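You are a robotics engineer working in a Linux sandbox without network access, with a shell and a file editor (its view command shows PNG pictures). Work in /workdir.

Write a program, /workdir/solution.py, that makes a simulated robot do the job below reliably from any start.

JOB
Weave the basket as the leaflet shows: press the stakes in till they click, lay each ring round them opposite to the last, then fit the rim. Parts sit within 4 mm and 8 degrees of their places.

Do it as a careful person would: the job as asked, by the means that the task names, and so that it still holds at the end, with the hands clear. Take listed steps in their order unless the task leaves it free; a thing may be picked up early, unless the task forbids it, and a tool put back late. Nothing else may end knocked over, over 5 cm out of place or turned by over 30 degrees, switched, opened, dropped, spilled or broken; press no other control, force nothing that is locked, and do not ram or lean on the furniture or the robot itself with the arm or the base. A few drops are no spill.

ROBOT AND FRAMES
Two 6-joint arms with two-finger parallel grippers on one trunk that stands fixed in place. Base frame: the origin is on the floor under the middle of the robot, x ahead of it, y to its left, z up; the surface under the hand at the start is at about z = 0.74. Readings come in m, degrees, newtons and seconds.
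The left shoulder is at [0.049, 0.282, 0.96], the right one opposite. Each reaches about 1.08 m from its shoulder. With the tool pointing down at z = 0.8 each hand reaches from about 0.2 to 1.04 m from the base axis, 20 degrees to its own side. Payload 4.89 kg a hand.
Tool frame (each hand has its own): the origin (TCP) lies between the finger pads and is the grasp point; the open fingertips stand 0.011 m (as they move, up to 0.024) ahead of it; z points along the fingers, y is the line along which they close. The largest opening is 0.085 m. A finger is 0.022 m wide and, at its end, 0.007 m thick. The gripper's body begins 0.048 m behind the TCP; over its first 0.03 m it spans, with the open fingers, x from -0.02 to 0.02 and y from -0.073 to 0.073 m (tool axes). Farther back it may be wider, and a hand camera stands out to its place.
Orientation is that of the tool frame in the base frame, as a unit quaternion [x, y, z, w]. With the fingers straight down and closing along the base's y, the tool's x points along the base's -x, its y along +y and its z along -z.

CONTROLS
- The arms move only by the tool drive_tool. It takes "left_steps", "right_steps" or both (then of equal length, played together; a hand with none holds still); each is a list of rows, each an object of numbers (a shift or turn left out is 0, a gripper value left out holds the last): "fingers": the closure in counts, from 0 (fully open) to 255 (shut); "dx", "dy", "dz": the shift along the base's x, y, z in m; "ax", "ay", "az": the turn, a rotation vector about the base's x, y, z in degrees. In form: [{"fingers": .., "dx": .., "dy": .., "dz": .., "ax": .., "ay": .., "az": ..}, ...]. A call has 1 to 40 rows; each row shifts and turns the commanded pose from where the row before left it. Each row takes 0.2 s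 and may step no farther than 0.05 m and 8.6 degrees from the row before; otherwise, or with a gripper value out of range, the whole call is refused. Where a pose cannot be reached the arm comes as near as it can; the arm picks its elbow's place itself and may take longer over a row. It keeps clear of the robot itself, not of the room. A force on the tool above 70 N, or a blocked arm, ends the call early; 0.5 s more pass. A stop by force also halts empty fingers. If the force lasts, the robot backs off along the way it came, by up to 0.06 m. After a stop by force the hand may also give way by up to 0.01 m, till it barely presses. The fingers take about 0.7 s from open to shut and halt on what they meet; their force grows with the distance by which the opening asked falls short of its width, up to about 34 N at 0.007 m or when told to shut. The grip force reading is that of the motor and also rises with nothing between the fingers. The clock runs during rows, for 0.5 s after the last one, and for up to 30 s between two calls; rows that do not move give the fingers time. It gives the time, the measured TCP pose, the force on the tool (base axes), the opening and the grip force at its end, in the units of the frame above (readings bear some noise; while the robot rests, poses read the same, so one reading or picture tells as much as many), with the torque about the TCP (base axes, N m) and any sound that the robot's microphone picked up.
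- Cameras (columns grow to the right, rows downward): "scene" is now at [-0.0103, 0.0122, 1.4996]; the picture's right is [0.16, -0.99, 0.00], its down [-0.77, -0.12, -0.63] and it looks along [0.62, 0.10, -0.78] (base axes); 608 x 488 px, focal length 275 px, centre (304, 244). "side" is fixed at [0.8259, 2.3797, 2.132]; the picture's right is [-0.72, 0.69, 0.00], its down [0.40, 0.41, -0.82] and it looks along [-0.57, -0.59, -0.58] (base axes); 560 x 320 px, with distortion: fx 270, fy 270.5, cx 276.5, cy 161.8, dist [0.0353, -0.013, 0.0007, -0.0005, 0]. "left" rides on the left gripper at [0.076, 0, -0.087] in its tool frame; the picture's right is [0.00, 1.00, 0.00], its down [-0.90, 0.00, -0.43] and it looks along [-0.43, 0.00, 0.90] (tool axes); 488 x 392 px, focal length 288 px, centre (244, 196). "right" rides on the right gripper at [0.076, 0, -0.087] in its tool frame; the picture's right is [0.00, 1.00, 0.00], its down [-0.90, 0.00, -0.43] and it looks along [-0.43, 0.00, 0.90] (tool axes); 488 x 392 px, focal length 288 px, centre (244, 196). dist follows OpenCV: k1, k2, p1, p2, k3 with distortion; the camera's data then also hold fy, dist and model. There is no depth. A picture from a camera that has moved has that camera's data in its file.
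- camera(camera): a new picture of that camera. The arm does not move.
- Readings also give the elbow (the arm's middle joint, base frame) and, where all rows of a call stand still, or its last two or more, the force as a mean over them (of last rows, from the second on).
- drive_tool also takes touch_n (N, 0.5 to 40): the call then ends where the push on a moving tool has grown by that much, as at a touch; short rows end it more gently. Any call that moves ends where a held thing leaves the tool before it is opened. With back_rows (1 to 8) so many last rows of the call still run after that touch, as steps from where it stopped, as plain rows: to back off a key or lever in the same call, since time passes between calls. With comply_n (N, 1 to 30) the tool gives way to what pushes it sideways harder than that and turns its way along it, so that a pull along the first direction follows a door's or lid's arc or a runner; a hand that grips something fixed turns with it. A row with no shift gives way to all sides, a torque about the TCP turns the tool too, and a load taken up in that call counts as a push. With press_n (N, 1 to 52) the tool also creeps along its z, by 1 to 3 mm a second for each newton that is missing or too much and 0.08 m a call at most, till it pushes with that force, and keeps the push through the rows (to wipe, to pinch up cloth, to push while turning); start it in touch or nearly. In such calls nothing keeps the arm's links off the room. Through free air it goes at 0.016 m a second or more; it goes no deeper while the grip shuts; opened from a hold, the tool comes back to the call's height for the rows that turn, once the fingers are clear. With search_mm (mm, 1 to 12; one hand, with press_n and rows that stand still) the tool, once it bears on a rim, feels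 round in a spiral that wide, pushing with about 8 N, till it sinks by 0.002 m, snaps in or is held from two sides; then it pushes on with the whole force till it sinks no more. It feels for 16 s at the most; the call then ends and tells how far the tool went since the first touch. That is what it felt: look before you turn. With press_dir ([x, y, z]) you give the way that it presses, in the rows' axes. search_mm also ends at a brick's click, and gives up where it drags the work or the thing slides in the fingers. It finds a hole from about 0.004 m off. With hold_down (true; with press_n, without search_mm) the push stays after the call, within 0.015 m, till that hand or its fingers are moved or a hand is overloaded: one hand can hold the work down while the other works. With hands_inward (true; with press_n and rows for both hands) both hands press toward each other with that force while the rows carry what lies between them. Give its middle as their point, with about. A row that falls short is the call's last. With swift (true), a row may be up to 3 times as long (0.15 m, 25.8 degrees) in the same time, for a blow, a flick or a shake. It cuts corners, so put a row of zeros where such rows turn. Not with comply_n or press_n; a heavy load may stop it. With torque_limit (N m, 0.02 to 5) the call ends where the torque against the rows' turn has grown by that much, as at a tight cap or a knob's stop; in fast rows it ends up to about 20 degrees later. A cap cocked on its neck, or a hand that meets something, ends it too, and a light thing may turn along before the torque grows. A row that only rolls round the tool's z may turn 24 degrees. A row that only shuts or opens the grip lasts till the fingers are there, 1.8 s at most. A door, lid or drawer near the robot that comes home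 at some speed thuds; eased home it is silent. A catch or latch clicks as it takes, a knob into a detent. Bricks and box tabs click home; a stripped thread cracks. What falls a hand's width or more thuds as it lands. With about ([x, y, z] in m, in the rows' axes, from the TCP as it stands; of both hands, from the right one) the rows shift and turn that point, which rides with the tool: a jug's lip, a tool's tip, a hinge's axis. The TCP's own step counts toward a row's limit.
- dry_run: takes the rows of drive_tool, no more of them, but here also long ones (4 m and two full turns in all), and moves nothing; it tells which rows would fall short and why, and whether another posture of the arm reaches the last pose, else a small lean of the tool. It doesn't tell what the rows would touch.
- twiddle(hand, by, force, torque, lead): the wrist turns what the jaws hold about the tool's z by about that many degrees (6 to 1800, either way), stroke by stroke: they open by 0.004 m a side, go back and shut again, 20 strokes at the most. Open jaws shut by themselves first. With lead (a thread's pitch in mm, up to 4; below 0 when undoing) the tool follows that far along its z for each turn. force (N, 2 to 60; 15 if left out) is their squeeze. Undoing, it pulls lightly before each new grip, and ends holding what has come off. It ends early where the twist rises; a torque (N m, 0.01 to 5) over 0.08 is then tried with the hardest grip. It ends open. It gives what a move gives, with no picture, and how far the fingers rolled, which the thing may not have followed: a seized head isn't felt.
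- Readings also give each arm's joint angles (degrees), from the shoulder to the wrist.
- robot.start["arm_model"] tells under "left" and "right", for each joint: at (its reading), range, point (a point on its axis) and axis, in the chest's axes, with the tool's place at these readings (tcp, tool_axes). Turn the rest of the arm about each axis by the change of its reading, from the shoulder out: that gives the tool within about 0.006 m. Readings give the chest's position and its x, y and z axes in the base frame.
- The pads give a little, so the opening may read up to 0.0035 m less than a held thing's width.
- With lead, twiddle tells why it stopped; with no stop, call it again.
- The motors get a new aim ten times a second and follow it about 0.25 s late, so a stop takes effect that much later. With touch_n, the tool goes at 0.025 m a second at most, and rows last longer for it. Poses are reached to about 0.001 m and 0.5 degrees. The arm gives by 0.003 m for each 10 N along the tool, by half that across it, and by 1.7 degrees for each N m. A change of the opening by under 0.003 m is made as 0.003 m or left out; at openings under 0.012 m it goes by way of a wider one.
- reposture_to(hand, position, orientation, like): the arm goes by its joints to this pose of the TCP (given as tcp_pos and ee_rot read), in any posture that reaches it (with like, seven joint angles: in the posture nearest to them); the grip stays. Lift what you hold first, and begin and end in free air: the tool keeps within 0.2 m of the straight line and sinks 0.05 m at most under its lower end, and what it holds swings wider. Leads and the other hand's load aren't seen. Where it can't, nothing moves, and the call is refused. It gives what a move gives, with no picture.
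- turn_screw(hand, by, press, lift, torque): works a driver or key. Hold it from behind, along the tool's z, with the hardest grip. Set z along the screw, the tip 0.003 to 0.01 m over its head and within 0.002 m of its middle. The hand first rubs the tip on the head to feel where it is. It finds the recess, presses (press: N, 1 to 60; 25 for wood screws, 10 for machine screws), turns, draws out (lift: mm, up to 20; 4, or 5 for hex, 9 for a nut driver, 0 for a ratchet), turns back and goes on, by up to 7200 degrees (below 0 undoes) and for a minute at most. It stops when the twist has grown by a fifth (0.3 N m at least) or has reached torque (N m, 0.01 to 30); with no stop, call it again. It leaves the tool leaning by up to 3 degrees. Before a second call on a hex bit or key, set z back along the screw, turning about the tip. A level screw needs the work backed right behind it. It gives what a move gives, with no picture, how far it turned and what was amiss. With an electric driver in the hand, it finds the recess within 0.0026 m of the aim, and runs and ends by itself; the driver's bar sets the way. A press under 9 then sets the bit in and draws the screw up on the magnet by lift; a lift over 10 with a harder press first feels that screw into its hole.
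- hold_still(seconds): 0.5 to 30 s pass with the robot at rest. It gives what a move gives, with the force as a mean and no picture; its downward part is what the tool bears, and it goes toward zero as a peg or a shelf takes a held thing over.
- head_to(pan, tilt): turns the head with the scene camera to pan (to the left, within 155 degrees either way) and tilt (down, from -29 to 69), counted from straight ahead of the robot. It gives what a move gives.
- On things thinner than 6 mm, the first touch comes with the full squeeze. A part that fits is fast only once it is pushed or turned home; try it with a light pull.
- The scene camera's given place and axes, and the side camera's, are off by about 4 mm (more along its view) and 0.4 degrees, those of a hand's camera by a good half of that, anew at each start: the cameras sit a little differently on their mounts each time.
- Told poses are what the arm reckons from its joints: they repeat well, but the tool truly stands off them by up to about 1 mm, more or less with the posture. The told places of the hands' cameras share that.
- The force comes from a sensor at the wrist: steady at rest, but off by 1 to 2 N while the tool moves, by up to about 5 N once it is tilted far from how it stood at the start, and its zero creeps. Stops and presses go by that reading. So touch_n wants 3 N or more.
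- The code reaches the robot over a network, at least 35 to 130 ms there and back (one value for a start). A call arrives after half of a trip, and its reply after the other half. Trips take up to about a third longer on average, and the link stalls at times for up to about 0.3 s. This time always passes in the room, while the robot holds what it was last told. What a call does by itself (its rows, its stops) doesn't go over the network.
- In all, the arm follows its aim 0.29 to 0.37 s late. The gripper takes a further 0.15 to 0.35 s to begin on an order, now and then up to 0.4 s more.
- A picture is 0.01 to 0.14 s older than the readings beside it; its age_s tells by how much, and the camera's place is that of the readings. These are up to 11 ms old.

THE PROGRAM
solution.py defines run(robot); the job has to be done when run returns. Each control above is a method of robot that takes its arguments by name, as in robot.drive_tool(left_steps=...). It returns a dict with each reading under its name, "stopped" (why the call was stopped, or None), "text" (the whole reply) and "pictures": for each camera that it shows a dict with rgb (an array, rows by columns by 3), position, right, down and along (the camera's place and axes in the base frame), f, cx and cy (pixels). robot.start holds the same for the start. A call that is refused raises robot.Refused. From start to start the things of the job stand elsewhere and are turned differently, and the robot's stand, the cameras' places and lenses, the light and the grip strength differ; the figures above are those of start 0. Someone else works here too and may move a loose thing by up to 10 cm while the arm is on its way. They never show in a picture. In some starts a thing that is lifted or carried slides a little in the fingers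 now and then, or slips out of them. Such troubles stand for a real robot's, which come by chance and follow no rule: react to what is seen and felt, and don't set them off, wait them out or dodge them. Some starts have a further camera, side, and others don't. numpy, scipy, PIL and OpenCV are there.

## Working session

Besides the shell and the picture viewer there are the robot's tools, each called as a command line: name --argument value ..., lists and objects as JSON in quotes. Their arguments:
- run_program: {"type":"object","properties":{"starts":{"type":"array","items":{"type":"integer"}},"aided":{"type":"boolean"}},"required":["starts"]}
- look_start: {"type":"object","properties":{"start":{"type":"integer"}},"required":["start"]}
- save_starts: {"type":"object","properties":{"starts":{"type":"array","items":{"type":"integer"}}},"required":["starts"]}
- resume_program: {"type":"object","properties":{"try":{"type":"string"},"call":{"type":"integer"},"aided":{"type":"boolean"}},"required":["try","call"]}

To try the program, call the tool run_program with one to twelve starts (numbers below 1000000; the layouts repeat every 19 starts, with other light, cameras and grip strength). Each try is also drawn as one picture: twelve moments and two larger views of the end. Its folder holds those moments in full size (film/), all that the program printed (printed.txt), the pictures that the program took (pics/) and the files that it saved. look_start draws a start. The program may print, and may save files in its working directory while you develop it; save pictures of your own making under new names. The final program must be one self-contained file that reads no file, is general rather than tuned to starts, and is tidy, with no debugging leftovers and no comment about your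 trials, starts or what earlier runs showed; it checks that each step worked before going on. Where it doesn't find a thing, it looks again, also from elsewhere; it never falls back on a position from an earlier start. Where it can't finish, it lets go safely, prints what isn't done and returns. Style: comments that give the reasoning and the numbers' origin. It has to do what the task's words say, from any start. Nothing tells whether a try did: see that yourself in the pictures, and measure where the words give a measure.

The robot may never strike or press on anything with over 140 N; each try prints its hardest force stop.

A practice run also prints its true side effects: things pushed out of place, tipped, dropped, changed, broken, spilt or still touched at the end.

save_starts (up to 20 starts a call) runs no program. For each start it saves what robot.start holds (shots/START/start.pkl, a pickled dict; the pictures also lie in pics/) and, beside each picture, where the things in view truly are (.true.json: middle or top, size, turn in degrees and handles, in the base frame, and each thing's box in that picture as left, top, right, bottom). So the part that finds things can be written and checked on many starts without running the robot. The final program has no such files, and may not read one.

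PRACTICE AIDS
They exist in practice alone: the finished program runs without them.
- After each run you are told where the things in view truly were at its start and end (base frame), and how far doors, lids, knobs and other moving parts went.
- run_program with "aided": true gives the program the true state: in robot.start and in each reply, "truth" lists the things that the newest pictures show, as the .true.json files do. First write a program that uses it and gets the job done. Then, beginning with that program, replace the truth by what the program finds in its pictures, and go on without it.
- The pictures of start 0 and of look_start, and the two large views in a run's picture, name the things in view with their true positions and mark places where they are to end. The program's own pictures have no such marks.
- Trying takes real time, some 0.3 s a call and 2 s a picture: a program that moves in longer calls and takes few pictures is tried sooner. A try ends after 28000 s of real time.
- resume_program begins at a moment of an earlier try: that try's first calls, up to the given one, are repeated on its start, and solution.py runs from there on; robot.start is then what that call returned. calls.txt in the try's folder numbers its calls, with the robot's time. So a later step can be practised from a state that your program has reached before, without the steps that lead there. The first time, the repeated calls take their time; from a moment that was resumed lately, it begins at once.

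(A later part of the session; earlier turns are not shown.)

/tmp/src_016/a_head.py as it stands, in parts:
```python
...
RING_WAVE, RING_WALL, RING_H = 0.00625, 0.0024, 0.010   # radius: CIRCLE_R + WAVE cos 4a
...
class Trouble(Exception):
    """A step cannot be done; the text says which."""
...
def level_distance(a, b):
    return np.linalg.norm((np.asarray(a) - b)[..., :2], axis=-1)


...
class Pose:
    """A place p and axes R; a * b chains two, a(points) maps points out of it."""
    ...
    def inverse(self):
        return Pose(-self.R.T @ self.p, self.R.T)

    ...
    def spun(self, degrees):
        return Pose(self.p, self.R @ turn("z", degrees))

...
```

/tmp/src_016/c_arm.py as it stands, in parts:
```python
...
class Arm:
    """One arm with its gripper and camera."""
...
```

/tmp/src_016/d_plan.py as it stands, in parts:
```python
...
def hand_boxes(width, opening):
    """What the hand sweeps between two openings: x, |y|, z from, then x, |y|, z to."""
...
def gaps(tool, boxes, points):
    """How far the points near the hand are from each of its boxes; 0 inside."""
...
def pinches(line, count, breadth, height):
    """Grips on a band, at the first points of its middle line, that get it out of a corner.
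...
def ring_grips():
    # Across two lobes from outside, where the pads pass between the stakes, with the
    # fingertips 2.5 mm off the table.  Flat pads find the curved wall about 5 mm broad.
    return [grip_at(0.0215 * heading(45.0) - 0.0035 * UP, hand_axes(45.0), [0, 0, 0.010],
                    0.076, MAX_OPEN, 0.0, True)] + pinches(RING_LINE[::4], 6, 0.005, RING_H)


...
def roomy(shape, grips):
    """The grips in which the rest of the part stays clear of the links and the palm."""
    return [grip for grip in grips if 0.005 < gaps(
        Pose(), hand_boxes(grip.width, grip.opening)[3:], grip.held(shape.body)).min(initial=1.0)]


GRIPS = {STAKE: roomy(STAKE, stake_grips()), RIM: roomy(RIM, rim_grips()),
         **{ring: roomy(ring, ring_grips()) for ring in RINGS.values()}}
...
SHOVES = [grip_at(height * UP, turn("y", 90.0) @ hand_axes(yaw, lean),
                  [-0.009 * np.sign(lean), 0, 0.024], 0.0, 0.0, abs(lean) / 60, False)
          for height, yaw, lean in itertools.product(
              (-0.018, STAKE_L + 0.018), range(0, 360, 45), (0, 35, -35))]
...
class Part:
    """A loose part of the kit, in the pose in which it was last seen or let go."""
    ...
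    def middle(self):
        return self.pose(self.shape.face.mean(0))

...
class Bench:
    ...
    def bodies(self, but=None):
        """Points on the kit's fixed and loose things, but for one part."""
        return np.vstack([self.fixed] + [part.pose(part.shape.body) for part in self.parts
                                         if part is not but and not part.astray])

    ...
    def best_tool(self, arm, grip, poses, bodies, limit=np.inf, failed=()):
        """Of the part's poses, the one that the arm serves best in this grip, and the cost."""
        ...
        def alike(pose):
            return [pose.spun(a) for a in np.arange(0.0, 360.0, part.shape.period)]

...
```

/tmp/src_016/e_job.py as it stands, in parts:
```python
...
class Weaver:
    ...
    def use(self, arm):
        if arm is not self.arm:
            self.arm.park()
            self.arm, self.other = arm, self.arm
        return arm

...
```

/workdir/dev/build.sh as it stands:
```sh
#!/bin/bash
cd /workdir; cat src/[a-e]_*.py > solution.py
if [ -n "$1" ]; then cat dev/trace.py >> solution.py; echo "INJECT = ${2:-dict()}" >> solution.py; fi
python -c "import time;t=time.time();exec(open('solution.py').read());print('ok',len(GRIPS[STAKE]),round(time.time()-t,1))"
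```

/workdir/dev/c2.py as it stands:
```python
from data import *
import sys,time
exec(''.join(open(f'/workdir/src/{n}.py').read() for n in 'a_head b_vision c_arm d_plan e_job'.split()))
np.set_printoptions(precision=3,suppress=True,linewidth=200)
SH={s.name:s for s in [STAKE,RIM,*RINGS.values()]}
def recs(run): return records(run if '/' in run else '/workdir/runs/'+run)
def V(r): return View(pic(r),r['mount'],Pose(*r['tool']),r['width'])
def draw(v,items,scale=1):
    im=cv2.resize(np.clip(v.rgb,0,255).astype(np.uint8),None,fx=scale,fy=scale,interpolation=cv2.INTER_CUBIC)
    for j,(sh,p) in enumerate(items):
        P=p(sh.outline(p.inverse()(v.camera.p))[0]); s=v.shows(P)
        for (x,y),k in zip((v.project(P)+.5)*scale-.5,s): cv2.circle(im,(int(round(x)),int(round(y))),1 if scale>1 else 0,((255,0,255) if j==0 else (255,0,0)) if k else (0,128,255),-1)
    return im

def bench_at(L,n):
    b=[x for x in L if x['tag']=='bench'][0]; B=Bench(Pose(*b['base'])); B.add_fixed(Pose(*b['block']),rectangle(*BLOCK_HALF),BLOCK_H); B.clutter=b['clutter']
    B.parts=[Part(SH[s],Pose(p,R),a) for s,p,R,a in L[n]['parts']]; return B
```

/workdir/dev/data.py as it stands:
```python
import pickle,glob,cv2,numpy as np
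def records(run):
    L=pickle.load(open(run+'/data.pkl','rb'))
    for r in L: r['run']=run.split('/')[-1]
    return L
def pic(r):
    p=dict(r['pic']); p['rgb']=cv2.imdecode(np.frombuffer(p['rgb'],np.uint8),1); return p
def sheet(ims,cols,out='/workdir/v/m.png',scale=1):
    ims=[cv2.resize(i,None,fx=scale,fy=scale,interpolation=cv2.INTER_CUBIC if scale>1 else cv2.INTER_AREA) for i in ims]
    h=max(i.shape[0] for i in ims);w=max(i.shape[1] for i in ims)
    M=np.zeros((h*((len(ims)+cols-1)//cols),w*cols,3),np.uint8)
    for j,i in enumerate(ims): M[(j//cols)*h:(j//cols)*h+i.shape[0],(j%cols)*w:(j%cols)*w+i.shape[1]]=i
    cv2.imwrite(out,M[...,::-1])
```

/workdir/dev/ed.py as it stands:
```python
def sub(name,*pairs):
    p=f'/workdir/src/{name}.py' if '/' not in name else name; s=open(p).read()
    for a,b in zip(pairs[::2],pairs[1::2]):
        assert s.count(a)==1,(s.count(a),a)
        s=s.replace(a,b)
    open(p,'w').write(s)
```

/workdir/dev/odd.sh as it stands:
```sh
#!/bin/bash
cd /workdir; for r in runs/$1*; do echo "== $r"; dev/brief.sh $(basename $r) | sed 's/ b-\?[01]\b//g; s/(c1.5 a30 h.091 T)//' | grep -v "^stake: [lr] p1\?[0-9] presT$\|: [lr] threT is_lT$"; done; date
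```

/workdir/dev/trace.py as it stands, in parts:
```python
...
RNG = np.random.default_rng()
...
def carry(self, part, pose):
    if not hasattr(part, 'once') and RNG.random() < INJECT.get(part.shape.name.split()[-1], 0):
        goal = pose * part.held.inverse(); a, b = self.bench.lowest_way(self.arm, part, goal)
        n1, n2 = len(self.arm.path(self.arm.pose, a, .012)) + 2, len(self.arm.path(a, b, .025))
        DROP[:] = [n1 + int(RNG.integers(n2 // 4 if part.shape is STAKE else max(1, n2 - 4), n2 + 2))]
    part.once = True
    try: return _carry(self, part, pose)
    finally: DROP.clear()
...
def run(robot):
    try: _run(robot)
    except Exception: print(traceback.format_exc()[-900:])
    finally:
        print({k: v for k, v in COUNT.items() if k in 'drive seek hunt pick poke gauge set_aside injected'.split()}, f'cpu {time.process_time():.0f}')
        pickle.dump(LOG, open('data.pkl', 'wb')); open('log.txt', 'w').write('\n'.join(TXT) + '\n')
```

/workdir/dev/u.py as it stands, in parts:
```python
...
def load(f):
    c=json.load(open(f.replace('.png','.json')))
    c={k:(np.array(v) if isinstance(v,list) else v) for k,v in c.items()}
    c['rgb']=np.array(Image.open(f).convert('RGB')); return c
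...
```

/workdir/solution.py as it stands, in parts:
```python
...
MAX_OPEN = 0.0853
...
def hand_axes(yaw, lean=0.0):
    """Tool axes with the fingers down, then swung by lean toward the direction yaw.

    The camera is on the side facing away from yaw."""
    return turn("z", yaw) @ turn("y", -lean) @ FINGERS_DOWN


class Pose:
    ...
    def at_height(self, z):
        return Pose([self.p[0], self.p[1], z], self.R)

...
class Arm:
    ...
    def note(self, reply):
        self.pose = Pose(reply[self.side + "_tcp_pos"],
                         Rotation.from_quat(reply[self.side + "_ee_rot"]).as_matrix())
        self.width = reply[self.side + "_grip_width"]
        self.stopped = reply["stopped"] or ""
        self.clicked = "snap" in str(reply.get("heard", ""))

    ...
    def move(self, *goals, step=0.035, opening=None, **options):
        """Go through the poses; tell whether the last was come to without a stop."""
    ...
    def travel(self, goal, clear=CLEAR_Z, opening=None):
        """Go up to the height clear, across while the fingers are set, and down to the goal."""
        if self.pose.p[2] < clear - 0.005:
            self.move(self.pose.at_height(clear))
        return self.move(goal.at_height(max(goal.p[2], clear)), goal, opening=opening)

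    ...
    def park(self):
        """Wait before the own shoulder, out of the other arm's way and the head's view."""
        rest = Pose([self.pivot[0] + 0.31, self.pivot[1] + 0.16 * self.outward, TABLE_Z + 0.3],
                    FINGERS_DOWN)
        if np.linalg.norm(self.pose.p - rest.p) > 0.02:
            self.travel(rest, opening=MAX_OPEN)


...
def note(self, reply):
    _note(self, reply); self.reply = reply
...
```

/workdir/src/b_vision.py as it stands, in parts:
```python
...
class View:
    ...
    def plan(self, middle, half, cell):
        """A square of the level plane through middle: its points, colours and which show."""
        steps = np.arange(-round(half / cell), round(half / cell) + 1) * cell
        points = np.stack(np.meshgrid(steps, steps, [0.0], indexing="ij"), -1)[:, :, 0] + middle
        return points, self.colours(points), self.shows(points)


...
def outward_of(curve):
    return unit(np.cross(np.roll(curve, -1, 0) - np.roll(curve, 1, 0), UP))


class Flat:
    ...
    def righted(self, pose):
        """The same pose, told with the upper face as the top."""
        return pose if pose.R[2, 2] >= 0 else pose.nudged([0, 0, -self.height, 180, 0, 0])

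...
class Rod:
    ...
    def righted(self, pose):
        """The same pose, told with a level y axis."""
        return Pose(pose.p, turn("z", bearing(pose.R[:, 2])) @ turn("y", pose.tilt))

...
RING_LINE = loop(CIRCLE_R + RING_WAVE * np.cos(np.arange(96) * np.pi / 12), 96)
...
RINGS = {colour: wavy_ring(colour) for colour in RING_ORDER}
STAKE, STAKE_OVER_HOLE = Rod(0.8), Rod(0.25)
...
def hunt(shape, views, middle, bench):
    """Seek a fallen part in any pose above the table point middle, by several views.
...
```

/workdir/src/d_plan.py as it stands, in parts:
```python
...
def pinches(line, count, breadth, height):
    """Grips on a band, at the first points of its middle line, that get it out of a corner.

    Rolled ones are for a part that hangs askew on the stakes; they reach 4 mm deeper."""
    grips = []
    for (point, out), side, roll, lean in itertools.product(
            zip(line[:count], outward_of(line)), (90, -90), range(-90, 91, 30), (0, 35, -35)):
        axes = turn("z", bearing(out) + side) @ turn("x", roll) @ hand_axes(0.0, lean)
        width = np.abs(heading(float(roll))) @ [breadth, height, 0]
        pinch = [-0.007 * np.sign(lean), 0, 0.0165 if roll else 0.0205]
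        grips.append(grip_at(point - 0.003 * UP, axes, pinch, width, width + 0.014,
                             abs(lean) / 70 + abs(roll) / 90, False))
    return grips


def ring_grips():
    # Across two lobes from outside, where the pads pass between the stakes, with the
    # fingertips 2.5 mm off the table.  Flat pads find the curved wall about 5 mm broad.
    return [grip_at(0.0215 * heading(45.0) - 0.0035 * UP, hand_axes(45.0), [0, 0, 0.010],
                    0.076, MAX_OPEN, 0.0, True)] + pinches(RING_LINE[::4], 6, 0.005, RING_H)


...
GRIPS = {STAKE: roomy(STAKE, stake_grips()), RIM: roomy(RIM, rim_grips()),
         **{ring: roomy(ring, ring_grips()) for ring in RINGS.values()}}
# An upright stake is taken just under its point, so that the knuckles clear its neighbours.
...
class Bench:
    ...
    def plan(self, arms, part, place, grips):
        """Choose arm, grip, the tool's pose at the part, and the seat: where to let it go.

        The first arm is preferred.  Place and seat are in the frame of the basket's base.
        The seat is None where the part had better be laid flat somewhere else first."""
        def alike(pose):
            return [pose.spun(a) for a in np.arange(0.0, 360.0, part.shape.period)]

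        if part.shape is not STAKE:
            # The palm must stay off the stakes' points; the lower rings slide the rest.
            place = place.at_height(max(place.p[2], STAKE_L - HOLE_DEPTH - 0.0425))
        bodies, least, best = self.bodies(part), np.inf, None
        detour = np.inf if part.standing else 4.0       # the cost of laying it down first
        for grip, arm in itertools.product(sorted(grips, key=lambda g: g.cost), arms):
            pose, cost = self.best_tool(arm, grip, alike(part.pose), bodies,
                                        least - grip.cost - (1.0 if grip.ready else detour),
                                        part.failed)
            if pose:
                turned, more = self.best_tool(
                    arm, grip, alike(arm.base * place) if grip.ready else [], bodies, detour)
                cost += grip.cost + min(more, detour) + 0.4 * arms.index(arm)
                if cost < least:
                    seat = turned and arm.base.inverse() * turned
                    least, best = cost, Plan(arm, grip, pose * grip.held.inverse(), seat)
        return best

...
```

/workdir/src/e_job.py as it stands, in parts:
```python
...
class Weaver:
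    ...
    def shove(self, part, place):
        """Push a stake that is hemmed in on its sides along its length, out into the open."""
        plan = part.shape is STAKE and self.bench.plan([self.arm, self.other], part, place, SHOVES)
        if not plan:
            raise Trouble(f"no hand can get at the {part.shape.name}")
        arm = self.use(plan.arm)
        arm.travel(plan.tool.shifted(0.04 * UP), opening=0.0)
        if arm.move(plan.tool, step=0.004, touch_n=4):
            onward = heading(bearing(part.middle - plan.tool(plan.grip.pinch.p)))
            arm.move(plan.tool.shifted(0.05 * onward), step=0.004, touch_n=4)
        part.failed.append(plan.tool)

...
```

```bash
cd /workdir/dev && cat > t_plan4.py <<'E'
from c2 import *
from multiprocessing import Pool
class Rb: start=pickle.load(open('/workdir/shots/0/start.pkl','rb'))
def one(run):
    L=recs(run); T=open(f'{run}/log.txt').read().split('\n'); out=[]; arms=[Arm(Rb,'left'),Arm(Rb,'right')]; C=[]
    for i,l in enumerate(T):
        if '>confirm' in l and ('] t0 ' not in l):
            n=int(T[i+1].split()[-1]); mid=np.array(l.split('[')[1].split(']')[0].split(),float)
            b=bench_at(L,n); C.append((n,b,min(b.parts,key=lambda p:np.linalg.norm(p.middle-mid))))
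    if run.endswith('017_start19'):
        r=[x for x in L if x['tag']=='hunt'][-1]; sh=SH[r['shape']]; b=bench_at(L,r['views'][0])
        p=Part(sh,sh.righted(hunt(sh,[V(L[k]) for k in r['views']],r['middle'],b)[0][0])); b.parts.append(p); C.append((-1,b,p))
    for n,b,part in C:
        if level_distance(part.middle,b.base.p)>.085: continue
        for a in arms: a.base=b.base
        s=''; t=time.time()
        for k in range(8):
            pl=b.plan(arms,part,Pose(),GRIPS[part.shape])
            s+=str(min(9,int(1000*gaps(pl.tool,hand_boxes(pl.grip.width,pl.grip.opening),b.bodies(part)).min(initial=1)))) if pl else 's' if part.shape is STAKE and b.plan(arms,part,Pose(),SHOVES) else 'X'
            for q in b.parts:
                if q is part or level_distance(q.middle,b.base.p)<.045: q.pose=b.base.spun(45)*b.base.inverse()*q.pose
        out.append(f'{run[-11:]}:{n} {part.shape.name} t{part.pose.tilt:.0f} z{part.middle[2]:.3f} r{1000*level_distance(part.middle,b.base.p):.0f} {s} {(time.time()-t)/8:.1f}s')
    return out
for x in Pool(2).map(one,[r for a in sys.argv[1:] for r in sorted(glob.glob('../runs/'+a))]):
    for l in x: print(l)
E
cd ..; PYTHONPATH=dev python - <<'E'
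from ed import *
sub('d_plan','''            zip(line[:count], outward_of(line)), (90, -90), range(-90, 91, 30), (0, 35, -35)):''',
'''            zip(line[:count], outward_of(line)), (90, -90), range(-90, 91, 30), range(-54, 55, 18)):''',
'width, width + 0.014,','width, width + 0.012,',
'pinches(RING_LINE[::4], 6, 0.005, RING_H)','pinches(RING_LINE[::2], 12, 0.005, RING_H)',
'''         **{ring: roomy(ring, ring_grips()) for ring in RINGS.values()}}''','''         **dict.fromkeys(RINGS.values(), roomy(RINGS["white"], ring_grips()))}''',
'''            pose, cost = self.best_tool(arm, grip, alike(part.pose), bodies,
                                        least - grip.cost - (1.0 if grip.ready else detour),
                                        part.failed)
''','''            limit = least - grip.cost - (1.0 if grip.ready else detour)
            if limit <= 0:
                continue
            pose, cost = self.best_tool(arm, grip, poses, bodies, limit, part.failed)
''','''        bodies, least, best = self.bodies(part), np.inf, None
''','''        poses, bodies, least, best = alike(part.pose), self.bodies(part), np.inf, None
''')
E
cd dev; time python t_plan4.py '017*' '014*' '012*' '011*'
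```

```text
017_start19:-1 white ring t25 z0.793 r23 11111101 1.1s
017_start21:86 green ring t47 z0.797 r44 88838885 0.2s
017_start21:109 rim t80 z0.837 r47 21111112 0.2s
017_start24:23 stake t89 z0.773 r21 33303333 1.1s
017_start24:68 stake t90 z0.772 r46 98999999 1.0s
017_start26:35 orange ring t25 z0.768 r65 98898969 0.3s
017_start26:50 white ring t18 z0.796 r19 11X11001 1.0s
017_start30:96 stake t67 z0.764 r71 84896993 1.2s
017_start33:37 orange ring t2 z0.777 r31 54554435 0.6s
017_start33:50 orange ring t23 z0.774 r49 54442444 0.2s
/014_start2:26 stake t89 z0.772 r34 33333333 1.0s
/014_start2:43 stake t70 z0.771 r56 33333339 1.0s
/014_start2:66 orange ring t27 z0.768 r68 94899889 0.3s
/014_start3:48 green ring t54 z0.776 r76 59959995 0.1s
/014_start3:61 white ring t57 z0.795 r52 97559998 0.2s
/014_start3:79 rim t76 z0.838 r48 11111122 0.2s
/014_start4:49 orange ring t22 z0.782 r34 30333333 0.9s
/014_start4:77 orange ring t23 z0.764 r84 99999999 0.2s
/014_start4:87 orange ring t51 z0.819 r64 99999999 0.2s
/014_start6:73 white ring t58 z0.800 r50 99366616 0.3s
/014_start6:88 orange ring t73 z0.821 r44 21112204 0.5s
012_start13:123 white ring t34 z0.789 r39 44144444 0.2s
012_start13:130 white ring t35 z0.790 r39 55155555 0.2s
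012_start13:137 white ring t34 z0.789 r39 55155555 0.2s
012_start13:144 white ring t35 z0.789 r39 44144444 0.2s
012_start13:151 white ring t34 z0.790 r39 55155555 0.2s
012_start13:158 white ring t35 z0.790 r39 55155555 0.2s
012_start13:165 white ring t35 z0.790 r39 55155555 0.2s
012_start13:172 white ring t35 z0.789 r39 55155555 0.2s
012_start13:179 white ring t35 z0.790 r39 44144444 0.2s
/012_start7:45 stake t90 z0.773 r52 99999999 0.8s
/012_start7:65 stake t64 z0.767 r63 95699957 1.1s
/012_start8:28 stake t64 z0.766 r65 76666666 0.3s
/012_start8:65 stake t63 z0.767 r62 15459995 1.3s
/012_start8:96 orange ring t23 z0.767 r71 93399933 0.1s
/011_start1:22 stake t65 z0.765 r67 33366633 0.3s
real	1m19.788s
user	2m17.869s
sys	0m3.911s
```

```bash
cd /workdir && PYTHONPATH=dev python - <<'E'
from ed import *
sub('e_job','''        if not plan:
            raise Trouble(f"no hand can get at the {part.shape.name}")
        arm = self.use(plan.arm)
''','''        if not plan:
            part.missed.append(part.middle)     # the sighting may have been false
            if len(part.missed) > 2:
                raise Trouble(f"no hand can get at the {part.shape.name}")
            return
        arm = self.use(plan.arm)
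''')
E
tail -14 runs/004*/printed.txt | cut -c1-220; tail -14 runs/016_start31/calls.txt | cut -c1-160; tail -12 runs/016_start31/log.txt | cut -c1-200
```

```text
in t 400.3 [0.6208 0.1525 0.8724] F [-0.9, -0.1, 4.2] M [0.08, 0.02, 0.01] w 0.0216 33.1 None {}
in t 401.7 [0.621  0.1525 0.8723] F [-1.1, 0.5, 7.2] M [0.05, 0.11, 0.0] w 0.0216 33.6 None {}
in t 403.1 [0.6211 0.1525 0.8723] F [-2.3, 0.9, 11.7] M [0.02, 0.16, -0.02] w 0.0216 33.7 None {}
in t 404.5 [0.6213 0.1527 0.872 ] F [-3.8, 1.7, 16.6] M [-0.03, 0.16, -0.03] w 0.0216 33.5 None {}
open t 406.5 [0.6212 0.1528 0.8722] F [-0.1, -0.2, 0.8] M [0.01, 0.01, 0.02] w 0.0379 0.1 None {}
    orange wavy ring [0.604, 0.116, 0.832] -90.0 0 [0.827, 0.837]
    orange wavy ring [0.605, 0.116, 0.773] -2.0 0 [0.768, 0.778]
    white wavy ring [0.605, 0.117, 0.822] -46.0 0 [0.817, 0.827]
    green wavy ring [0.607, 0.117, 0.803] -45.0 0 [0.798, 0.808]
    green wavy ring [0.605, 0.117, 0.813] -91.0 0 [0.808, 0.818]
    white wavy ring [0.605, 0.115, 0.793] -90.0 0 [0.788, 0.798]
    orange wavy ring [0.606, 0.117, 0.783] -135.0 0 [0.778, 0.788]
    orange wavy ring [0.605, 0.117, 0.842] -45.0 0 [0.837, 0.847]
    basket rim [0.605, 0.116, 0.851] -90.0 0 [0.847, 0.855]
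338 621.6 s drive_tool
339 623.3 s drive_tool
340 627.1 s drive_tool
341 629.9 s drive_tool
342 630.0 s camera
343 632.0 s drive_tool
344 633.3 s drive_tool
345 635.7 s drive_tool
346 637.6 s drive_tool
347 639.3 s drive_tool
348 641.0 s drive_tool
349 641.0 s camera
350 642.3 s drive_tool
351 646.8 s drive_tool
    >lowest_way = (P[0.8226 0.154  0.9106] y-20 t180, P[0.6407 0.1534 0.9106] y22 t180)
    look 55
    >held_flat = P[0.6554 0.1165 0.8916] y90 t0
    >follow_base (V55) = P[0.655  0.1171 0.7675] y-1 t0
    drive t636 left {'touch_n': 5} [0.6404 0.154  0.8734] w 0.0216 [-0.9, 0.2, 4.5]  
    drive t638 left {} [0.6404 0.154  0.8735] w 0.0361 [0.2, -0.6, 0.2]  
  <thread_on = True
  >is_laid <rim [0.6548 0.1172 0.855 ] t0 y89> P[0.    0.    0.088] y0 t0
    look 56
    >lies_at = True
  <is_laid = True
<install = None
```

```bash
cd /workdir && cat src/[a-d]_*.py > solution.py && cat >> solution.py <<'E'

def run(robot):
    arm = Arm(robot, "left")
    arm.travel(Pose([0.655, 0.1172, 0.885], hand_axes(21.5)), opening=MAX_OPEN)
    for force in (5, 15, 30):
        r = robot.drive_tool(left_steps=[{"dz": -0.002}] * 14, touch_n=force)
        print(force, r["left_tcp_pos"], r["left_ft_force"], r.get("heard"), r["left_grip_width"])
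    r = robot.drive_tool(left_steps=[{}] * 10, press_n=50)
    print(r["left_tcp_pos"], r["left_ft_force"], r.get("heard"), r["left_grip_width"])
    arm.note(r)
    arm.move(arm.pose.at_height(0.95))
    arm.park()
E
python -c "exec(open('solution.py').read());print('ok')"
```

```text
ok
```

resume_program --try "016_start31" --call 349

```text
start 31: the program ran to its end; ended at 660 s after 8 calls; force stops 0; side effects: none; picture: runs/018_start31/film.png
truly, at the start (base frame, m): orange wavy ring middle [0.485, 0.212, 0.745], turned -74.0 degrees; orange wavy ring middle [0.539, -0.15, 0.745], turned -51.0 degrees; white wavy ring middle [0.713, 0.385, 0.745], turned -83.0 degrees; green wavy ring middle [0.71, -0.022, 0.745], turned -52.0 degrees; green wavy ring middle [0.478, 0.046, 0.745], turned 130.0 degrees; white wavy ring middle [0.556, 0.366, 0.745], turned -67.0 degrees; orange wavy ring middle [0.689, -0.153, 0.745], turned -94.0 degrees; orange wavy ring middle [0.71, 0.257, 0.745], turned -45.0 degrees; basket rim middle [0.808, 0.117, 0.744], turned -88.0 degrees; rolled paper stake middle [0.808, -0.038, 0.802], turned 90.0 degrees; rolled paper stake middle [0.808, -0.078, 0.802], turned 90.0 degrees; rolled paper stake middle [0.808, -0.118, 0.802], turned 90.0 degrees; rolled paper stake middle [0.808, -0.158, 0.801], turned 90.0 degrees; rolled paper stake middle [0.852, -0.038, 0.802], turned 90.0 degrees; rolled paper stake middle [0.852, -0.077, 0.802], turned 90.0 degrees; rolled paper stake middle [0.852, -0.117, 0.802], turned 90.0 degrees
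truly, at the end (base frame, m): orange wavy ring middle [0.655, 0.118, 0.783], turned -46.0 degrees; orange wavy ring middle [0.655, 0.117, 0.832], turned -91.0 degrees; white wavy ring middle [0.656, 0.117, 0.822], turned -136.0 degrees; green wavy ring middle [0.657, 0.118, 0.803], turned -46.0 degrees; green wavy ring middle [0.656, 0.117, 0.813], turned 89.0 degrees; white wavy ring middle [0.656, 0.116, 0.793], turned -91.0 degrees; orange wavy ring middle [0.655, 0.118, 0.842], turned -136.0 degrees; orange wavy ring middle [0.656, 0.118, 0.773], turned -91.0 degrees; basket rim middle [0.654, 0.117, 0.851], turned -46.0 degrees; rolled paper stake middle [0.627, 0.146, 0.812], turned 74.0 degrees; rolled paper stake middle [0.656, 0.157, 0.812], turned 59.0 degrees; rolled paper stake middle [0.626, 0.09, 0.812], turned -166.0 degrees; rolled paper stake middle [0.654, 0.077, 0.812], turned 104.0 degrees; rolled paper stake middle [0.615, 0.118, 0.812], turned 164.0 degrees; rolled paper stake middle [0.684, 0.145, 0.812], turned 89.0 degrees; rolled paper stake middle [0.695, 0.117, 0.812], turned -166.0 degrees
5 [0.655, 0.1165, 0.8659] [0.2, 0.6, 0.6] None 0.0851
15 [0.6551, 0.1164, 0.8659] [-0.2, 0.1, 0.9] None 0.0851
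30 [0.6552, 0.1164, 0.8658] [-1.4, 0.4, 3.3] None 0.0851
[0.6554, 0.1162, 0.8655] [-11.2, 1.8, 49.5] None 0.0856
```

```bash
cd /workdir && dev/build.sh; for r in runs/0*/log.txt; do awk -v r=$r '/>install/{p=$2" "$3} /lowest_way/{w=$0} /SLIPPED/{gsub(/ +/," ",w); print substr(r,6,11),p,$0,w}' $r; done | sed 's/  */ /g; s/>lowest_way = //; s/0\././g' | cut -c1-190; grep -l "left the tool" runs/005*/log.txt; grep -h "left the tool" runs/005*/log.txt | cut -c1-110
```

```text
ok 753 0.9
009_start5/ <stake [ SLIPPED [ .7294 -.6755 .8391] (P[ .7289 -.6772 1.0237] y-180 t147, P[ .727 -.0335 1.0237] y90 t120)
009_start5/ <stake [ SLIPPED [ .7295 -.6754 .8428] (P[ .7287 -.6772 1.0237] y-179 t146, P[ .7262 -.0329 1.0237] y90 t120)
009_start5/ <stake [ SLIPPED [ .73 -.6759 .847 ] (P[ .729 -.6778 1.0237] y-179 t146, P[ .7262 -.0332 1.0237] y90 t120)
009_start5/ <stake [ SLIPPED [ .7293 -.6753 .8376] (P[ .729 -.6775 1.0235] y-180 t146, P[ .7266 -.0331 1.0235] y90 t120)
010_start5/ <stake [ SLIPPED [.5432 .1285 .8468] (P[.5432 .1282 .8717] y91 t150, P[.7271 .0688 .8717] y-90 t120)
010_start5/ <stake [ SLIPPED [.6582 .0858 .8884] (P[.5703 .1368 .8883] y60 t135, P[.7078 .0565 .8883] y-30 t135)
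010_start5/ <stake [ SLIPPED [.7256 .1122 .8357] (P[.7255 .1123 .8887] y12 t135, P[.7087 .0563 .8887] y-30 t135)
010_start5/ <stake [ SLIPPED [.6022 .1142 .8714] (P[.5573 .1303 .8716] y92 t150, P[.7281 .0707 .8716] y-90 t120)
014_start4/ <green ring SLIPPED [ .7385 -.0541 .901 ] (P[ .7388 -.0538 .9017] y-8 t180, P[.6761 .1178 .9017] y-1 t180)
014_start4/ <green ring SLIPPED [.5207 .0128 .829 ] (P[.5208 .0126 .9018] y-25 t180, P[.6702 .1026 .9018] y-45 t180)
015_start10 <green ring SLIPPED [ .5496 -.0134 .9012] (P[ .4305 -.0384 .9007] y-54 t180, P[.6205 .0014 .9007] y-47 t180)
015_start10 <orange ring SLIPPED [ .5794 -.1709 .7998] (P[ .603 -.1808 .8 ] y1 t177, P[ .5584 -.1634 .8 ] y90 t180)
015_start10 <orange ring SLIPPED [ .574 -.2401 .8014] (P[ .5739 -.2402 .8015] y-23 t177, P[ .5101 -.2326 .8015] y-35 t180)
016_start18 <rim [.7594 SLIPPED [ .4794 -.0542 .8223] (P[ .4796 -.0539 .9108] y-67 t180, P[.5877 .0824 .9108] y-26 t180)
016_start29 <orange ring SLIPPED [.7696 .1621 .9021] (P[.7689 .162 .9022] y32 t180, P[.6259 .0168 .9022] y-1 t180)
017_start24 <orange ring SLIPPED [ .8275 -.2348 .8881] (P[ .8278 -.2351 .9017] y38 t180, P[.7711 .0319 .9017] y46 t180)
runs/005_start13/log.txt
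runs/005_start5/log.txt
runs/005_start7/log.txt
runs/005_start8/log.txt
LOST ring lift [0.5211 0.117  0.7994] stopped in row 5 (left hand): the held thing left the tool; the commande
LOST rim lift [0.857  0.0296 0.7994] stopped in row 5 (left hand): the held thing left the tool; the commanded
LOST stake down [0.7557 0.0574 0.8856] stopped in row 6 (right hand): the held thing left the tool; the comman
LOST rim carry [0.7464 0.1756 0.93  ] stopped in row 5 (left hand): the held thing left the tool; the commande
```

```bash
cd /workdir && PYTHONPATH=dev python - <<'E'
from ed import *
sub('/workdir/dev/trace.py',"n2 // 4 if part.shape is STAKE else max(1, n2 - 4), n2 + 2","-3, n2 // 2 if RNG.random() < .6 else n2 + 3")
E
dev/build.sh dev "dict(stake=.3,ring=.25,rim=.5,budget=900)"
```

```text
ok 753 0.7
```

run_program --starts '[20,22,23,25,27,32]' --aided true

```text
start 20: the program ran to its end; ended at 1265 s after 645 calls; force stops 0; side effects: none; picture: runs/019_start20/film.png
truly, at the start (base frame, m): orange wavy ring middle [0.575, 0.146, 0.745], turned -78.0 degrees; orange wavy ring middle [0.59, -0.247, 0.745], turned -45.0 degrees; white wavy ring middle [0.71, 0.283, 0.745], turned -83.0 degrees; green wavy ring middle [0.71, -0.122, 0.745], turned -52.0 degrees; green wavy ring middle [0.493, -0.026, 0.745], turned -67.0 degrees; white wavy ring middle [0.59, 0.283, 0.745], turned -38.0 degrees; orange wavy ring middle [0.715, -0.249, 0.745], turned -97.0 degrees; orange wavy ring middle [0.71, 0.158, 0.745], turned -45.0 degrees; basket rim middle [0.81, 0.018, 0.744], turned -80.0 degrees; rolled paper stake middle [0.808, -0.137, 0.802], turned 90.0 degrees; rolled paper stake middle [0.808, -0.177, 0.802], turned 90.0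 degrees; rolled paper stake middle [0.808, -0.217, 0.802], turned 90.0 degrees; rolled paper stake middle [0.808, -0.257, 0.801], turned 90.0 degrees; rolled paper stake middle [0.852, -0.137, 0.802], turned 90.0 degrees; rolled paper stake middle [0.852, -0.177, 0.802], turned 90.0 degrees; rolled paper stake middle [0.852, -0.217, 0.802], turned 90.0 degrees
truly, at the end (base frame, m): orange wavy ring middle [0.656, 0.017, 0.773], turned 176.0 degrees; orange wavy ring middle [0.654, 0.017, 0.842], turned -50.0 degrees; white wavy ring middle [0.655, 0.018, 0.793], turned -95.0 degrees; green wavy ring middle [0.655, 0.019, 0.813], turned -96.0 degrees; green wavy ring middle [0.655, 0.019, 0.803], turned -51.0 degrees; white wavy ring middle [0.655, 0.018, 0.822], turned 41.0 degrees; orange wavy ring middle [0.655, 0.018, 0.832], turned -94.0 degrees; orange wavy ring middle [0.656, 0.019, 0.783], turned -50.0 degrees; basket rim middle [0.655, 0.018, 0.851], turned -94.0 degrees; rolled paper stake middle [0.629, 0.049, 0.812], turned 131.0 degrees; rolled paper stake middle [0.658, 0.058, 0.812], turned -124.0 degrees; rolled paper stake middle [0.624, -0.008, 0.812], turned -169.0 degrees; rolled paper stake middle [0.652, -0.022, 0.812], turned 100.0 degrees; rolled paper stake middle [0.615, 0.021, 0.812], turned 85.0 degrees; rolled paper stake middle [0.685, 0.044, 0.812], turned 86.0 degrees; rolled paper stake middle [0.695, 0.015, 0.812], turned 159.0 degrees
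Done: eight stakes clicked in; eight rings and the rim seen in their places.
{'drive': 501, 'pick': 27, 'poke': 22, 'injected': 5, 'seek': 10, 'hunt': 6, 'set_aside': 4, 'gauge': 6} cpu 76

start 22: the program ran to its end; ended at 1287 s after 615 calls; force stops 0; side effects: none; picture: runs/019_start22/film.png
truly, at the start (base frame, m): orange wavy ring middle [0.623, 0.255, 0.745], turned -87.0 degrees; orange wavy ring middle [0.64, -0.148, 0.745], turned -45.0 degrees; white wavy ring middle [0.76, 0.389, 0.745], turned -84.0 degrees; green wavy ring middle [0.76, -0.022, 0.745], turned -52.0 degrees; green wavy ring middle [0.533, 0.017, 0.745], turned -63.0 degrees; white wavy ring middle [0.64, 0.382, 0.745], turned -38.0 degrees; orange wavy ring middle [0.76, -0.147, 0.745], turned -97.0 degrees; orange wavy ring middle [0.782, 0.256, 0.745], turned -61.0 degrees; basket rim middle [0.857, 0.112, 0.744], turned -90.0 degrees; rolled paper stake middle [0.858, -0.038, 0.802], turned 90.0 degrees; rolled paper stake middle [0.858, -0.078, 0.802], turned 90.0 degrees; rolled paper stake middle [0.858, -0.118, 0.802], turned 90.0 degrees; rolled paper stake middle [0.858, -0.158, 0.801], turned 90.0 degrees; rolled paper stake middle [0.902, -0.038, 0.802], turned 90.0 degrees; rolled paper stake middle [0.902, -0.077, 0.802], turned 90.0 degrees; rolled paper stake middle [0.902, -0.117, 0.802], turned 90.0 degrees
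truly, at the end (base frame, m): orange wavy ring middle [0.704, 0.117, 0.842], turned -45.0 degrees; orange wavy ring middle [0.706, 0.117, 0.783], turned -45.0 degrees; white wavy ring middle [0.705, 0.117, 0.822], turned -135.0 degrees; green wavy ring middle [0.706, 0.117, 0.803], turned -45.0 degrees; green wavy ring middle [0.704, 0.117, 0.813], turned -90.0 degrees; white wavy ring middle [0.705, 0.116, 0.793], turned 179.0 degrees; orange wavy ring middle [0.705, 0.118, 0.773], turned -89.0 degrees; orange wavy ring middle [0.705, 0.118, 0.832], turned -90.0 degrees; basket rim middle [0.705, 0.117, 0.851], turned -45.0 degrees; rolled paper stake middle [0.676, 0.146, 0.812], turned 60.0 degrees; rolled paper stake middle [0.704, 0.157, 0.812], turned 65.0 degrees; rolled paper stake middle [0.676, 0.089, 0.812], turned -170.0 degrees; rolled paper stake middle [0.705, 0.077, 0.812], turned 45.0 degrees; rolled paper stake middle [0.665, 0.117, 0.812], turned 174.0 degrees; rolled paper stake middle [0.733, 0.146, 0.812], turned -180.0 degrees; rolled paper stake middle [0.745, 0.117, 0.812], turned -165.0 degrees
Done: eight stakes clicked in; eight rings and the rim seen in their places.
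{'drive': 493, 'pick': 30, 'poke': 14, 'injected': 10, 'seek': 13, 'hunt': 9, 'gauge': 4, 'set_aside': 3} cpu 93

start 23: the program ran to its end; ended at 1202 s after 596 calls; force stops 0; side effects: none; picture: runs/019_start23/film.png
truly, at the start (base frame, m): orange wavy ring middle [0.532, 0.239, 0.745], turned -84.0 degrees; orange wavy ring middle [0.59, -0.148, 0.745], turned -45.0 degrees; white wavy ring middle [0.71, 0.383, 0.745], turned -83.0 degrees; green wavy ring middle [0.71, -0.022, 0.745], turned -52.0 degrees; green wavy ring middle [0.501, 0.021, 0.745], turned -70.0 degrees; white wavy ring middle [0.549, 0.378, 0.745], turned -47.0 degrees; orange wavy ring middle [0.71, -0.147, 0.745], turned -97.0 degrees; orange wavy ring middle [0.712, 0.257, 0.745], turned -46.0 degrees; basket rim middle [0.81, 0.117, 0.744], turned -80.0 degrees; rolled paper stake middle [0.808, -0.038, 0.802], turned 90.0 degrees; rolled paper stake middle [0.808, -0.078, 0.802], turned 90.0 degrees; rolled paper stake middle [0.808, -0.118, 0.802], turned 90.0 degrees; rolled paper stake middle [0.808, -0.158, 0.801], turned 90.0 degrees; rolled paper stake middle [0.852, -0.038, 0.802], turned 90.0 degrees; rolled paper stake middle [0.852, -0.077, 0.802], turned 90.0 degrees; rolled paper stake middle [0.852, -0.117, 0.802], turned 90.0 degrees
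truly, at the end (base frame, m): orange wavy ring middle [0.656, 0.117, 0.783], turned -44.0 degrees; orange wavy ring middle [0.656, 0.119, 0.773], turned 1.0 degrees; white wavy ring middle [0.656, 0.116, 0.793], turned 179.0 degrees; green wavy ring middle [0.657, 0.117, 0.803], turned -45.0 degrees; green wavy ring middle [0.655, 0.117, 0.813], turned -90.0 degrees; white wavy ring middle [0.656, 0.118, 0.822], turned -135.0 degrees; orange wavy ring middle [0.654, 0.117, 0.842], turned -45.0 degrees; orange wavy ring middle [0.654, 0.118, 0.832], turned -90.0 degrees; basket rim middle [0.655, 0.117, 0.851], turned -46.0 degrees; rolled paper stake middle [0.627, 0.146, 0.812], turned -151.0 degrees; rolled paper stake middle [0.655, 0.158, 0.812], turned -107.0 degrees; rolled paper stake middle [0.627, 0.089, 0.812], turned -29.0 degrees; rolled paper stake middle [0.655, 0.078, 0.812], turned 114.0 degrees; rolled paper stake middle [0.615, 0.118, 0.812], turned 165.0 degrees; rolled paper stake middle [0.684, 0.146, 0.812], turned 133.0 degrees; rolled paper stake middle [0.695, 0.117, 0.812], turned -165.0 degrees
SLIPPED [0.4549 0.2013 0.8755] 0.0
Done: eight stakes clicked in; eight rings and the rim seen in their places.
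{'drive': 463, 'pick': 28, 'injected': 9, 'seek': 11, 'hunt': 8, 'gauge': 4, 'poke': 12, 'set_aside': 2} cpu 96

start 25: the program ran to its end; ended at 769 s after 384 calls; force stops 0; side effects: none; picture: runs/019_start25/film.png
truly, at the start (base frame, m): orange wavy ring middle [0.625, 0.152, 0.745], turned -97.0 degrees; orange wavy ring middle [0.624, -0.248, 0.745], turned -51.0 degrees; white wavy ring middle [0.782, 0.292, 0.745], turned -87.0 degrees; green wavy ring middle [0.764, -0.118, 0.745], turned -169.0 degrees; green wavy ring middle [0.567, -0.089, 0.745], turned -120.0 degrees; white wavy ring middle [0.603, 0.281, 0.745], turned -26.0 degrees; orange wavy ring middle [0.757, -0.256, 0.745], turned -93.0 degrees; orange wavy ring middle [0.802, 0.155, 0.745], turned -70.0 degrees; basket rim middle [0.847, 0.016, 0.744], turned -81.0 degrees; rolled paper stake middle [0.858, -0.137, 0.802], turned 90.0 degrees; rolled paper stake middle [0.858, -0.177, 0.802], turned 90.0 degrees; rolled paper stake middle [0.858, -0.217, 0.802], turned 90.0 degrees; rolled paper stake middle [0.858, -0.257, 0.801], turned 90.0 degrees; rolled paper stake middle [0.902, -0.137, 0.802], turned 90.0 degrees; rolled paper stake middle [0.902, -0.177, 0.802], turned 90.0 degrees; rolled paper stake middle [0.902, -0.217, 0.802], turned 90.0 degrees
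truly, at the end (base frame, m): orange wavy ring middle [0.705, 0.018, 0.773], turned -89.0 degrees; orange wavy ring middle [0.705, 0.018, 0.783], turned -47.0 degrees; white wavy ring middle [0.705, 0.018, 0.822], turned -45.0 degrees; green wavy ring middle [0.705, 0.017, 0.813], turned -90.0 degrees; green wavy ring middle [0.706, 0.017, 0.803], turned -45.0 degrees; white wavy ring middle [0.705, 0.016, 0.793], turned -92.0 degrees; orange wavy ring middle [0.704, 0.018, 0.832], turned -90.0 degrees; orange wavy ring middle [0.705, 0.017, 0.842], turned -45.0 degrees; basket rim middle [0.705, 0.017, 0.851], turned -45.0 degrees; rolled paper stake middle [0.677, 0.046, 0.812], turned 135.0 degrees; rolled paper stake middle [0.705, 0.057, 0.812], turned 135.0 degrees; rolled paper stake middle [0.676, -0.011, 0.812], turned -165.0 degrees; rolled paper stake middle [0.705, -0.023, 0.812], turned 105.0 degrees; rolled paper stake middle [0.665, 0.017, 0.812], turned 165.0 degrees; rolled paper stake middle [0.733, 0.045, 0.812], turned -120.0 degrees; rolled paper stake middle [0.745, 0.017, 0.812], turned -165.0 degrees
Done: eight stakes clicked in; eight rings and the rim seen in their places.
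{'drive': 320, 'pick': 20, 'poke': 9, 'injected': 3, 'seek': 3, 'hunt': 1, 'gauge': 1} cpu 24

start 27: the program ran to its end; ended at 776 s after 390 calls; force stops 0; side effects: none; picture: runs/019_start27/film.png
truly, at the start (base frame, m): orange wavy ring middle [0.47, 0.259, 0.745], turned -139.0 degrees; orange wavy ring middle [0.484, -0.099, 0.745], turned -83.0 degrees; white wavy ring middle [0.735, 0.441, 0.745], turned -91.0 degrees; green wavy ring middle [0.71, 0.028, 0.745], turned -52.0 degrees; green wavy ring middle [0.492, 0.064, 0.745], turned -95.0 degrees; white wavy ring middle [0.535, 0.41, 0.745], turned -40.0 degrees; orange wavy ring middle [0.681, -0.102, 0.745], turned -102.0 degrees; orange wavy ring middle [0.751, 0.314, 0.745], turned 15.0 degrees; basket rim middle [0.806, 0.161, 0.744], turned -178.0 degrees; rolled paper stake middle [0.808, 0.012, 0.802], turned 90.0 degrees; rolled paper stake middle [0.808, -0.028, 0.802], turned 90.0 degrees; rolled paper stake middle [0.808, -0.068, 0.802], turned 90.0 degrees; rolled paper stake middle [0.808, -0.108, 0.801], turned 90.0 degrees; rolled paper stake middle [0.852, 0.012, 0.802], turned 90.0 degrees; rolled paper stake middle [0.852, -0.027, 0.802], turned 90.0 degrees; rolled paper stake middle [0.852, -0.108, 0.801], turned 90.0 degrees
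truly, at the end (base frame, m): orange wavy ring middle [0.654, 0.168, 0.842], turned -136.0 degrees; orange wavy ring middle [0.656, 0.168, 0.773], turned -90.0 degrees; white wavy ring middle [0.655, 0.167, 0.822], turned -46.0 degrees; green wavy ring middle [0.655, 0.167, 0.813], turned -91.0 degrees; green wavy ring middle [0.656, 0.168, 0.803], turned -45.0 degrees; white wavy ring middle [0.657, 0.166, 0.793], turned -91.0 degrees; orange wavy ring middle [0.657, 0.167, 0.783], turned -137.0 degrees; orange wavy ring middle [0.655, 0.168, 0.832], turned 0.0 degrees; basket rim middle [0.655, 0.167, 0.851], turned -135.0 degrees; rolled paper stake middle [0.627, 0.196, 0.812], turned 43.0 degrees; rolled paper stake middle [0.656, 0.207, 0.812], turned 150.0 degrees; rolled paper stake middle [0.627, 0.139, 0.812], turned 74.0 degrees; rolled paper stake middle [0.655, 0.127, 0.812], turned 90.0 degrees; rolled paper stake middle [0.615, 0.168, 0.812], turned 90.0 degrees; rolled paper stake middle [0.684, 0.195, 0.812], turned 74.0 degrees; rolled paper stake middle [0.695, 0.167, 0.812], turned 106.0 degrees
Done: eight stakes clicked in; eight rings and the rim seen in their places.
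{'drive': 324, 'pick': 21, 'injected': 4, 'seek': 4, 'hunt': 1, 'gauge': 1, 'poke': 9} cpu 26

start 32: the program ran to its end; ended at 857 s after 433 calls; force stops 0; side effects: none; picture: runs/019_start32/film.png
truly, at the start (base frame, m): orange wavy ring middle [0.5, 0.116, 0.745], turned -132.0 degrees; orange wavy ring middle [0.47, -0.139, 0.745], turned -15.0 degrees; white wavy ring middle [0.726, 0.332, 0.745], turned -84.0 degrees; green wavy ring middle [0.71, -0.072, 0.745], turned -52.0 degrees; green wavy ring middle [0.59, -0.072, 0.745], turned -90.0 degrees; white wavy ring middle [0.52, 0.326, 0.745], turned -33.0 degrees; orange wavy ring middle [0.719, -0.192, 0.745], turned -90.0 degrees; orange wavy ring middle [0.746, 0.208, 0.745], turned -41.0 degrees; basket rim middle [0.81, 0.068, 0.744], turned -80.0 degrees; rolled paper stake middle [0.808, -0.087, 0.802], turned 90.0 degrees; rolled paper stake middle [0.808, -0.127, 0.802], turned 90.0 degrees; rolled paper stake middle [0.808, -0.167, 0.802], turned 90.0 degrees; rolled paper stake middle [0.808, -0.207, 0.801], turned 90.0 degrees; rolled paper stake middle [0.852, -0.087, 0.802], turned 90.0 degrees; rolled paper stake middle [0.852, -0.127, 0.802], turned 90.0 degrees; rolled paper stake middle [0.852, -0.167, 0.802], turned 90.0 degrees
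truly, at the end (base frame, m): orange wavy ring middle [0.655, 0.068, 0.832], turned 178.0 degrees; orange wavy ring middle [0.656, 0.067, 0.783], turned -46.0 degrees; white wavy ring middle [0.655, 0.068, 0.822], turned -137.0 degrees; green wavy ring middle [0.655, 0.068, 0.813], turned -92.0 degrees; green wavy ring middle [0.655, 0.067, 0.803], turned -47.0 degrees; white wavy ring middle [0.656, 0.068, 0.793], turned -92.0 degrees; orange wavy ring middle [0.656, 0.069, 0.773], turned -91.0 degrees; orange wavy ring middle [0.655, 0.069, 0.842], turned -47.0 degrees; basket rim middle [0.655, 0.068, 0.851], turned -92.0 degrees; rolled paper stake middle [0.627, 0.097, 0.812], turned 58.0 degrees; rolled paper stake middle [0.656, 0.108, 0.812], turned 132.0 degrees; rolled paper stake middle [0.626, 0.041, 0.812], turned 31.0 degrees; rolled paper stake middle [0.653, 0.028, 0.812], turned 105.0 degrees; rolled paper stake middle [0.615, 0.07, 0.812], turned 101.0 degrees; rolled paper stake middle [0.684, 0.096, 0.812], turned 73.0 degrees; rolled paper stake middle [0.695, 0.067, 0.812], turned 133.0 degrees
Done: eight stakes clicked in; eight rings and the rim seen in their places.
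{'drive': 352, 'pick': 21, 'poke': 12, 'injected': 3, 'seek': 4, 'hunt': 3, 'set_aside': 1, 'gauge': 3} cpu 42
```

```bash
cd /workdir; cp -r src /tmp/src_019; dev/odd.sh 019 | grep -i "shove\|noplan\|FORCE\|presF\|threF\|is_lF\|gone" | cut -c1-400; dev/build.sh; awk 'length>100{print FILENAME": "FNR": "length": "$0}' src/*.py; python - <<'E'
import ast,re,collections
s=open('solution.py').read(); t=ast.parse(s)
use=collections.Counter([n.id for n in ast.walk(t) if isinstance(n,ast.Name) and isinstance(n.ctx,ast.Load)]+[n.attr for n in ast.walk(t) if isinstance(n,ast.Attribute) and isinstance(n.ctx,ast.Load)])
d={n.name for n in ast.walk(t) if isinstance(n,(ast.FunctionDef,ast.ClassDef))}|{n.id for n in ast.walk(t) if isinstance(n,ast.Name) and isinstance(n.ctx,ast.Store)}|{n.attr for n in ast.walk(t) if isinstance(n,ast.Attribute) and isinstance(n.ctx,ast.Store)}|{(a.asname or a.name) for n in ast.walk(t) if isinstance(n,(ast.Import,ast.ImportFrom)) for a in n.names}
print('unused',[x for x in d if not use[x]])
for f in ast.walk(t):
    if isinstance(f,ast.FunctionDef):
        l={n.id for n in ast.walk(f) if isinstance(n,ast.Name) and isinstance(n.ctx,ast.Load)}
        u=[a.arg for a in f.args.args if a.arg not in l and a.arg!='self']+[n.id for n in ast.walk(f) if isinstance(n,ast.Name) and isinstance(n.ctx,ast.Store) and n.id not in l and n.id!='_']
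        if u: print(f.name,u)
E
grep -n -i "start\b\|starts\|trial\|earlier\|\brun" solution.py | grep '#\|"""'
```

```text
stake: r p0 p0 GF presF aside H.90t2 @[.564 -.138 .793] t2 y3 r p0 p0 GF presF aside H.95t90 @[.542 -.158 .743] t90 y-5 r(c1.0 a60 h.074 T) p-1 GT p11 presT
orange ring: r gone nopick @[.590 -.248 .749] t0 y-44 r threT is_lT
ok 753 1.0
src/b_vision.py: 299: 101:     poses = [fit(BASE, [view], base, (0.01, 0.01, 0.005, 0.3, 0.3, 3.0), 0.006)[0] for view in views]
src/b_vision.py: 518: 101:         x, y, z = chords[np.arange(count), np.abs(np.linalg.norm(chords, axis=2) - 0.05).argmin(1)].T
src/b_vision.py: 527: 101:             scores *= sum(np.sqrt(aligned(view, stack, at)) for view, stack in zip(views, maps)) ** 2
src/d_plan.py: 199: 102:             if cost < least and self.risk(tool.shifted(-0.04 * way_in(tool)), boxes, bodies) < np.inf:
src/e_job.py: 130: 102:         flat, quality = best_fit(shape, views, [flat.shifted(off) for off in loop(0.002, 6)] + [flat],
unused ['run', '__mul__', '_', '__init__', '__call__']
276:    """A stake.  Its origin is its chamfered foot, and z runs to its point."""
620:    """For each point of each straight line, how far the view shows a band running that way."""
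1230:        # Starts 2 mm apart keep the fit from settling on the wrong side of a thin wall.
```

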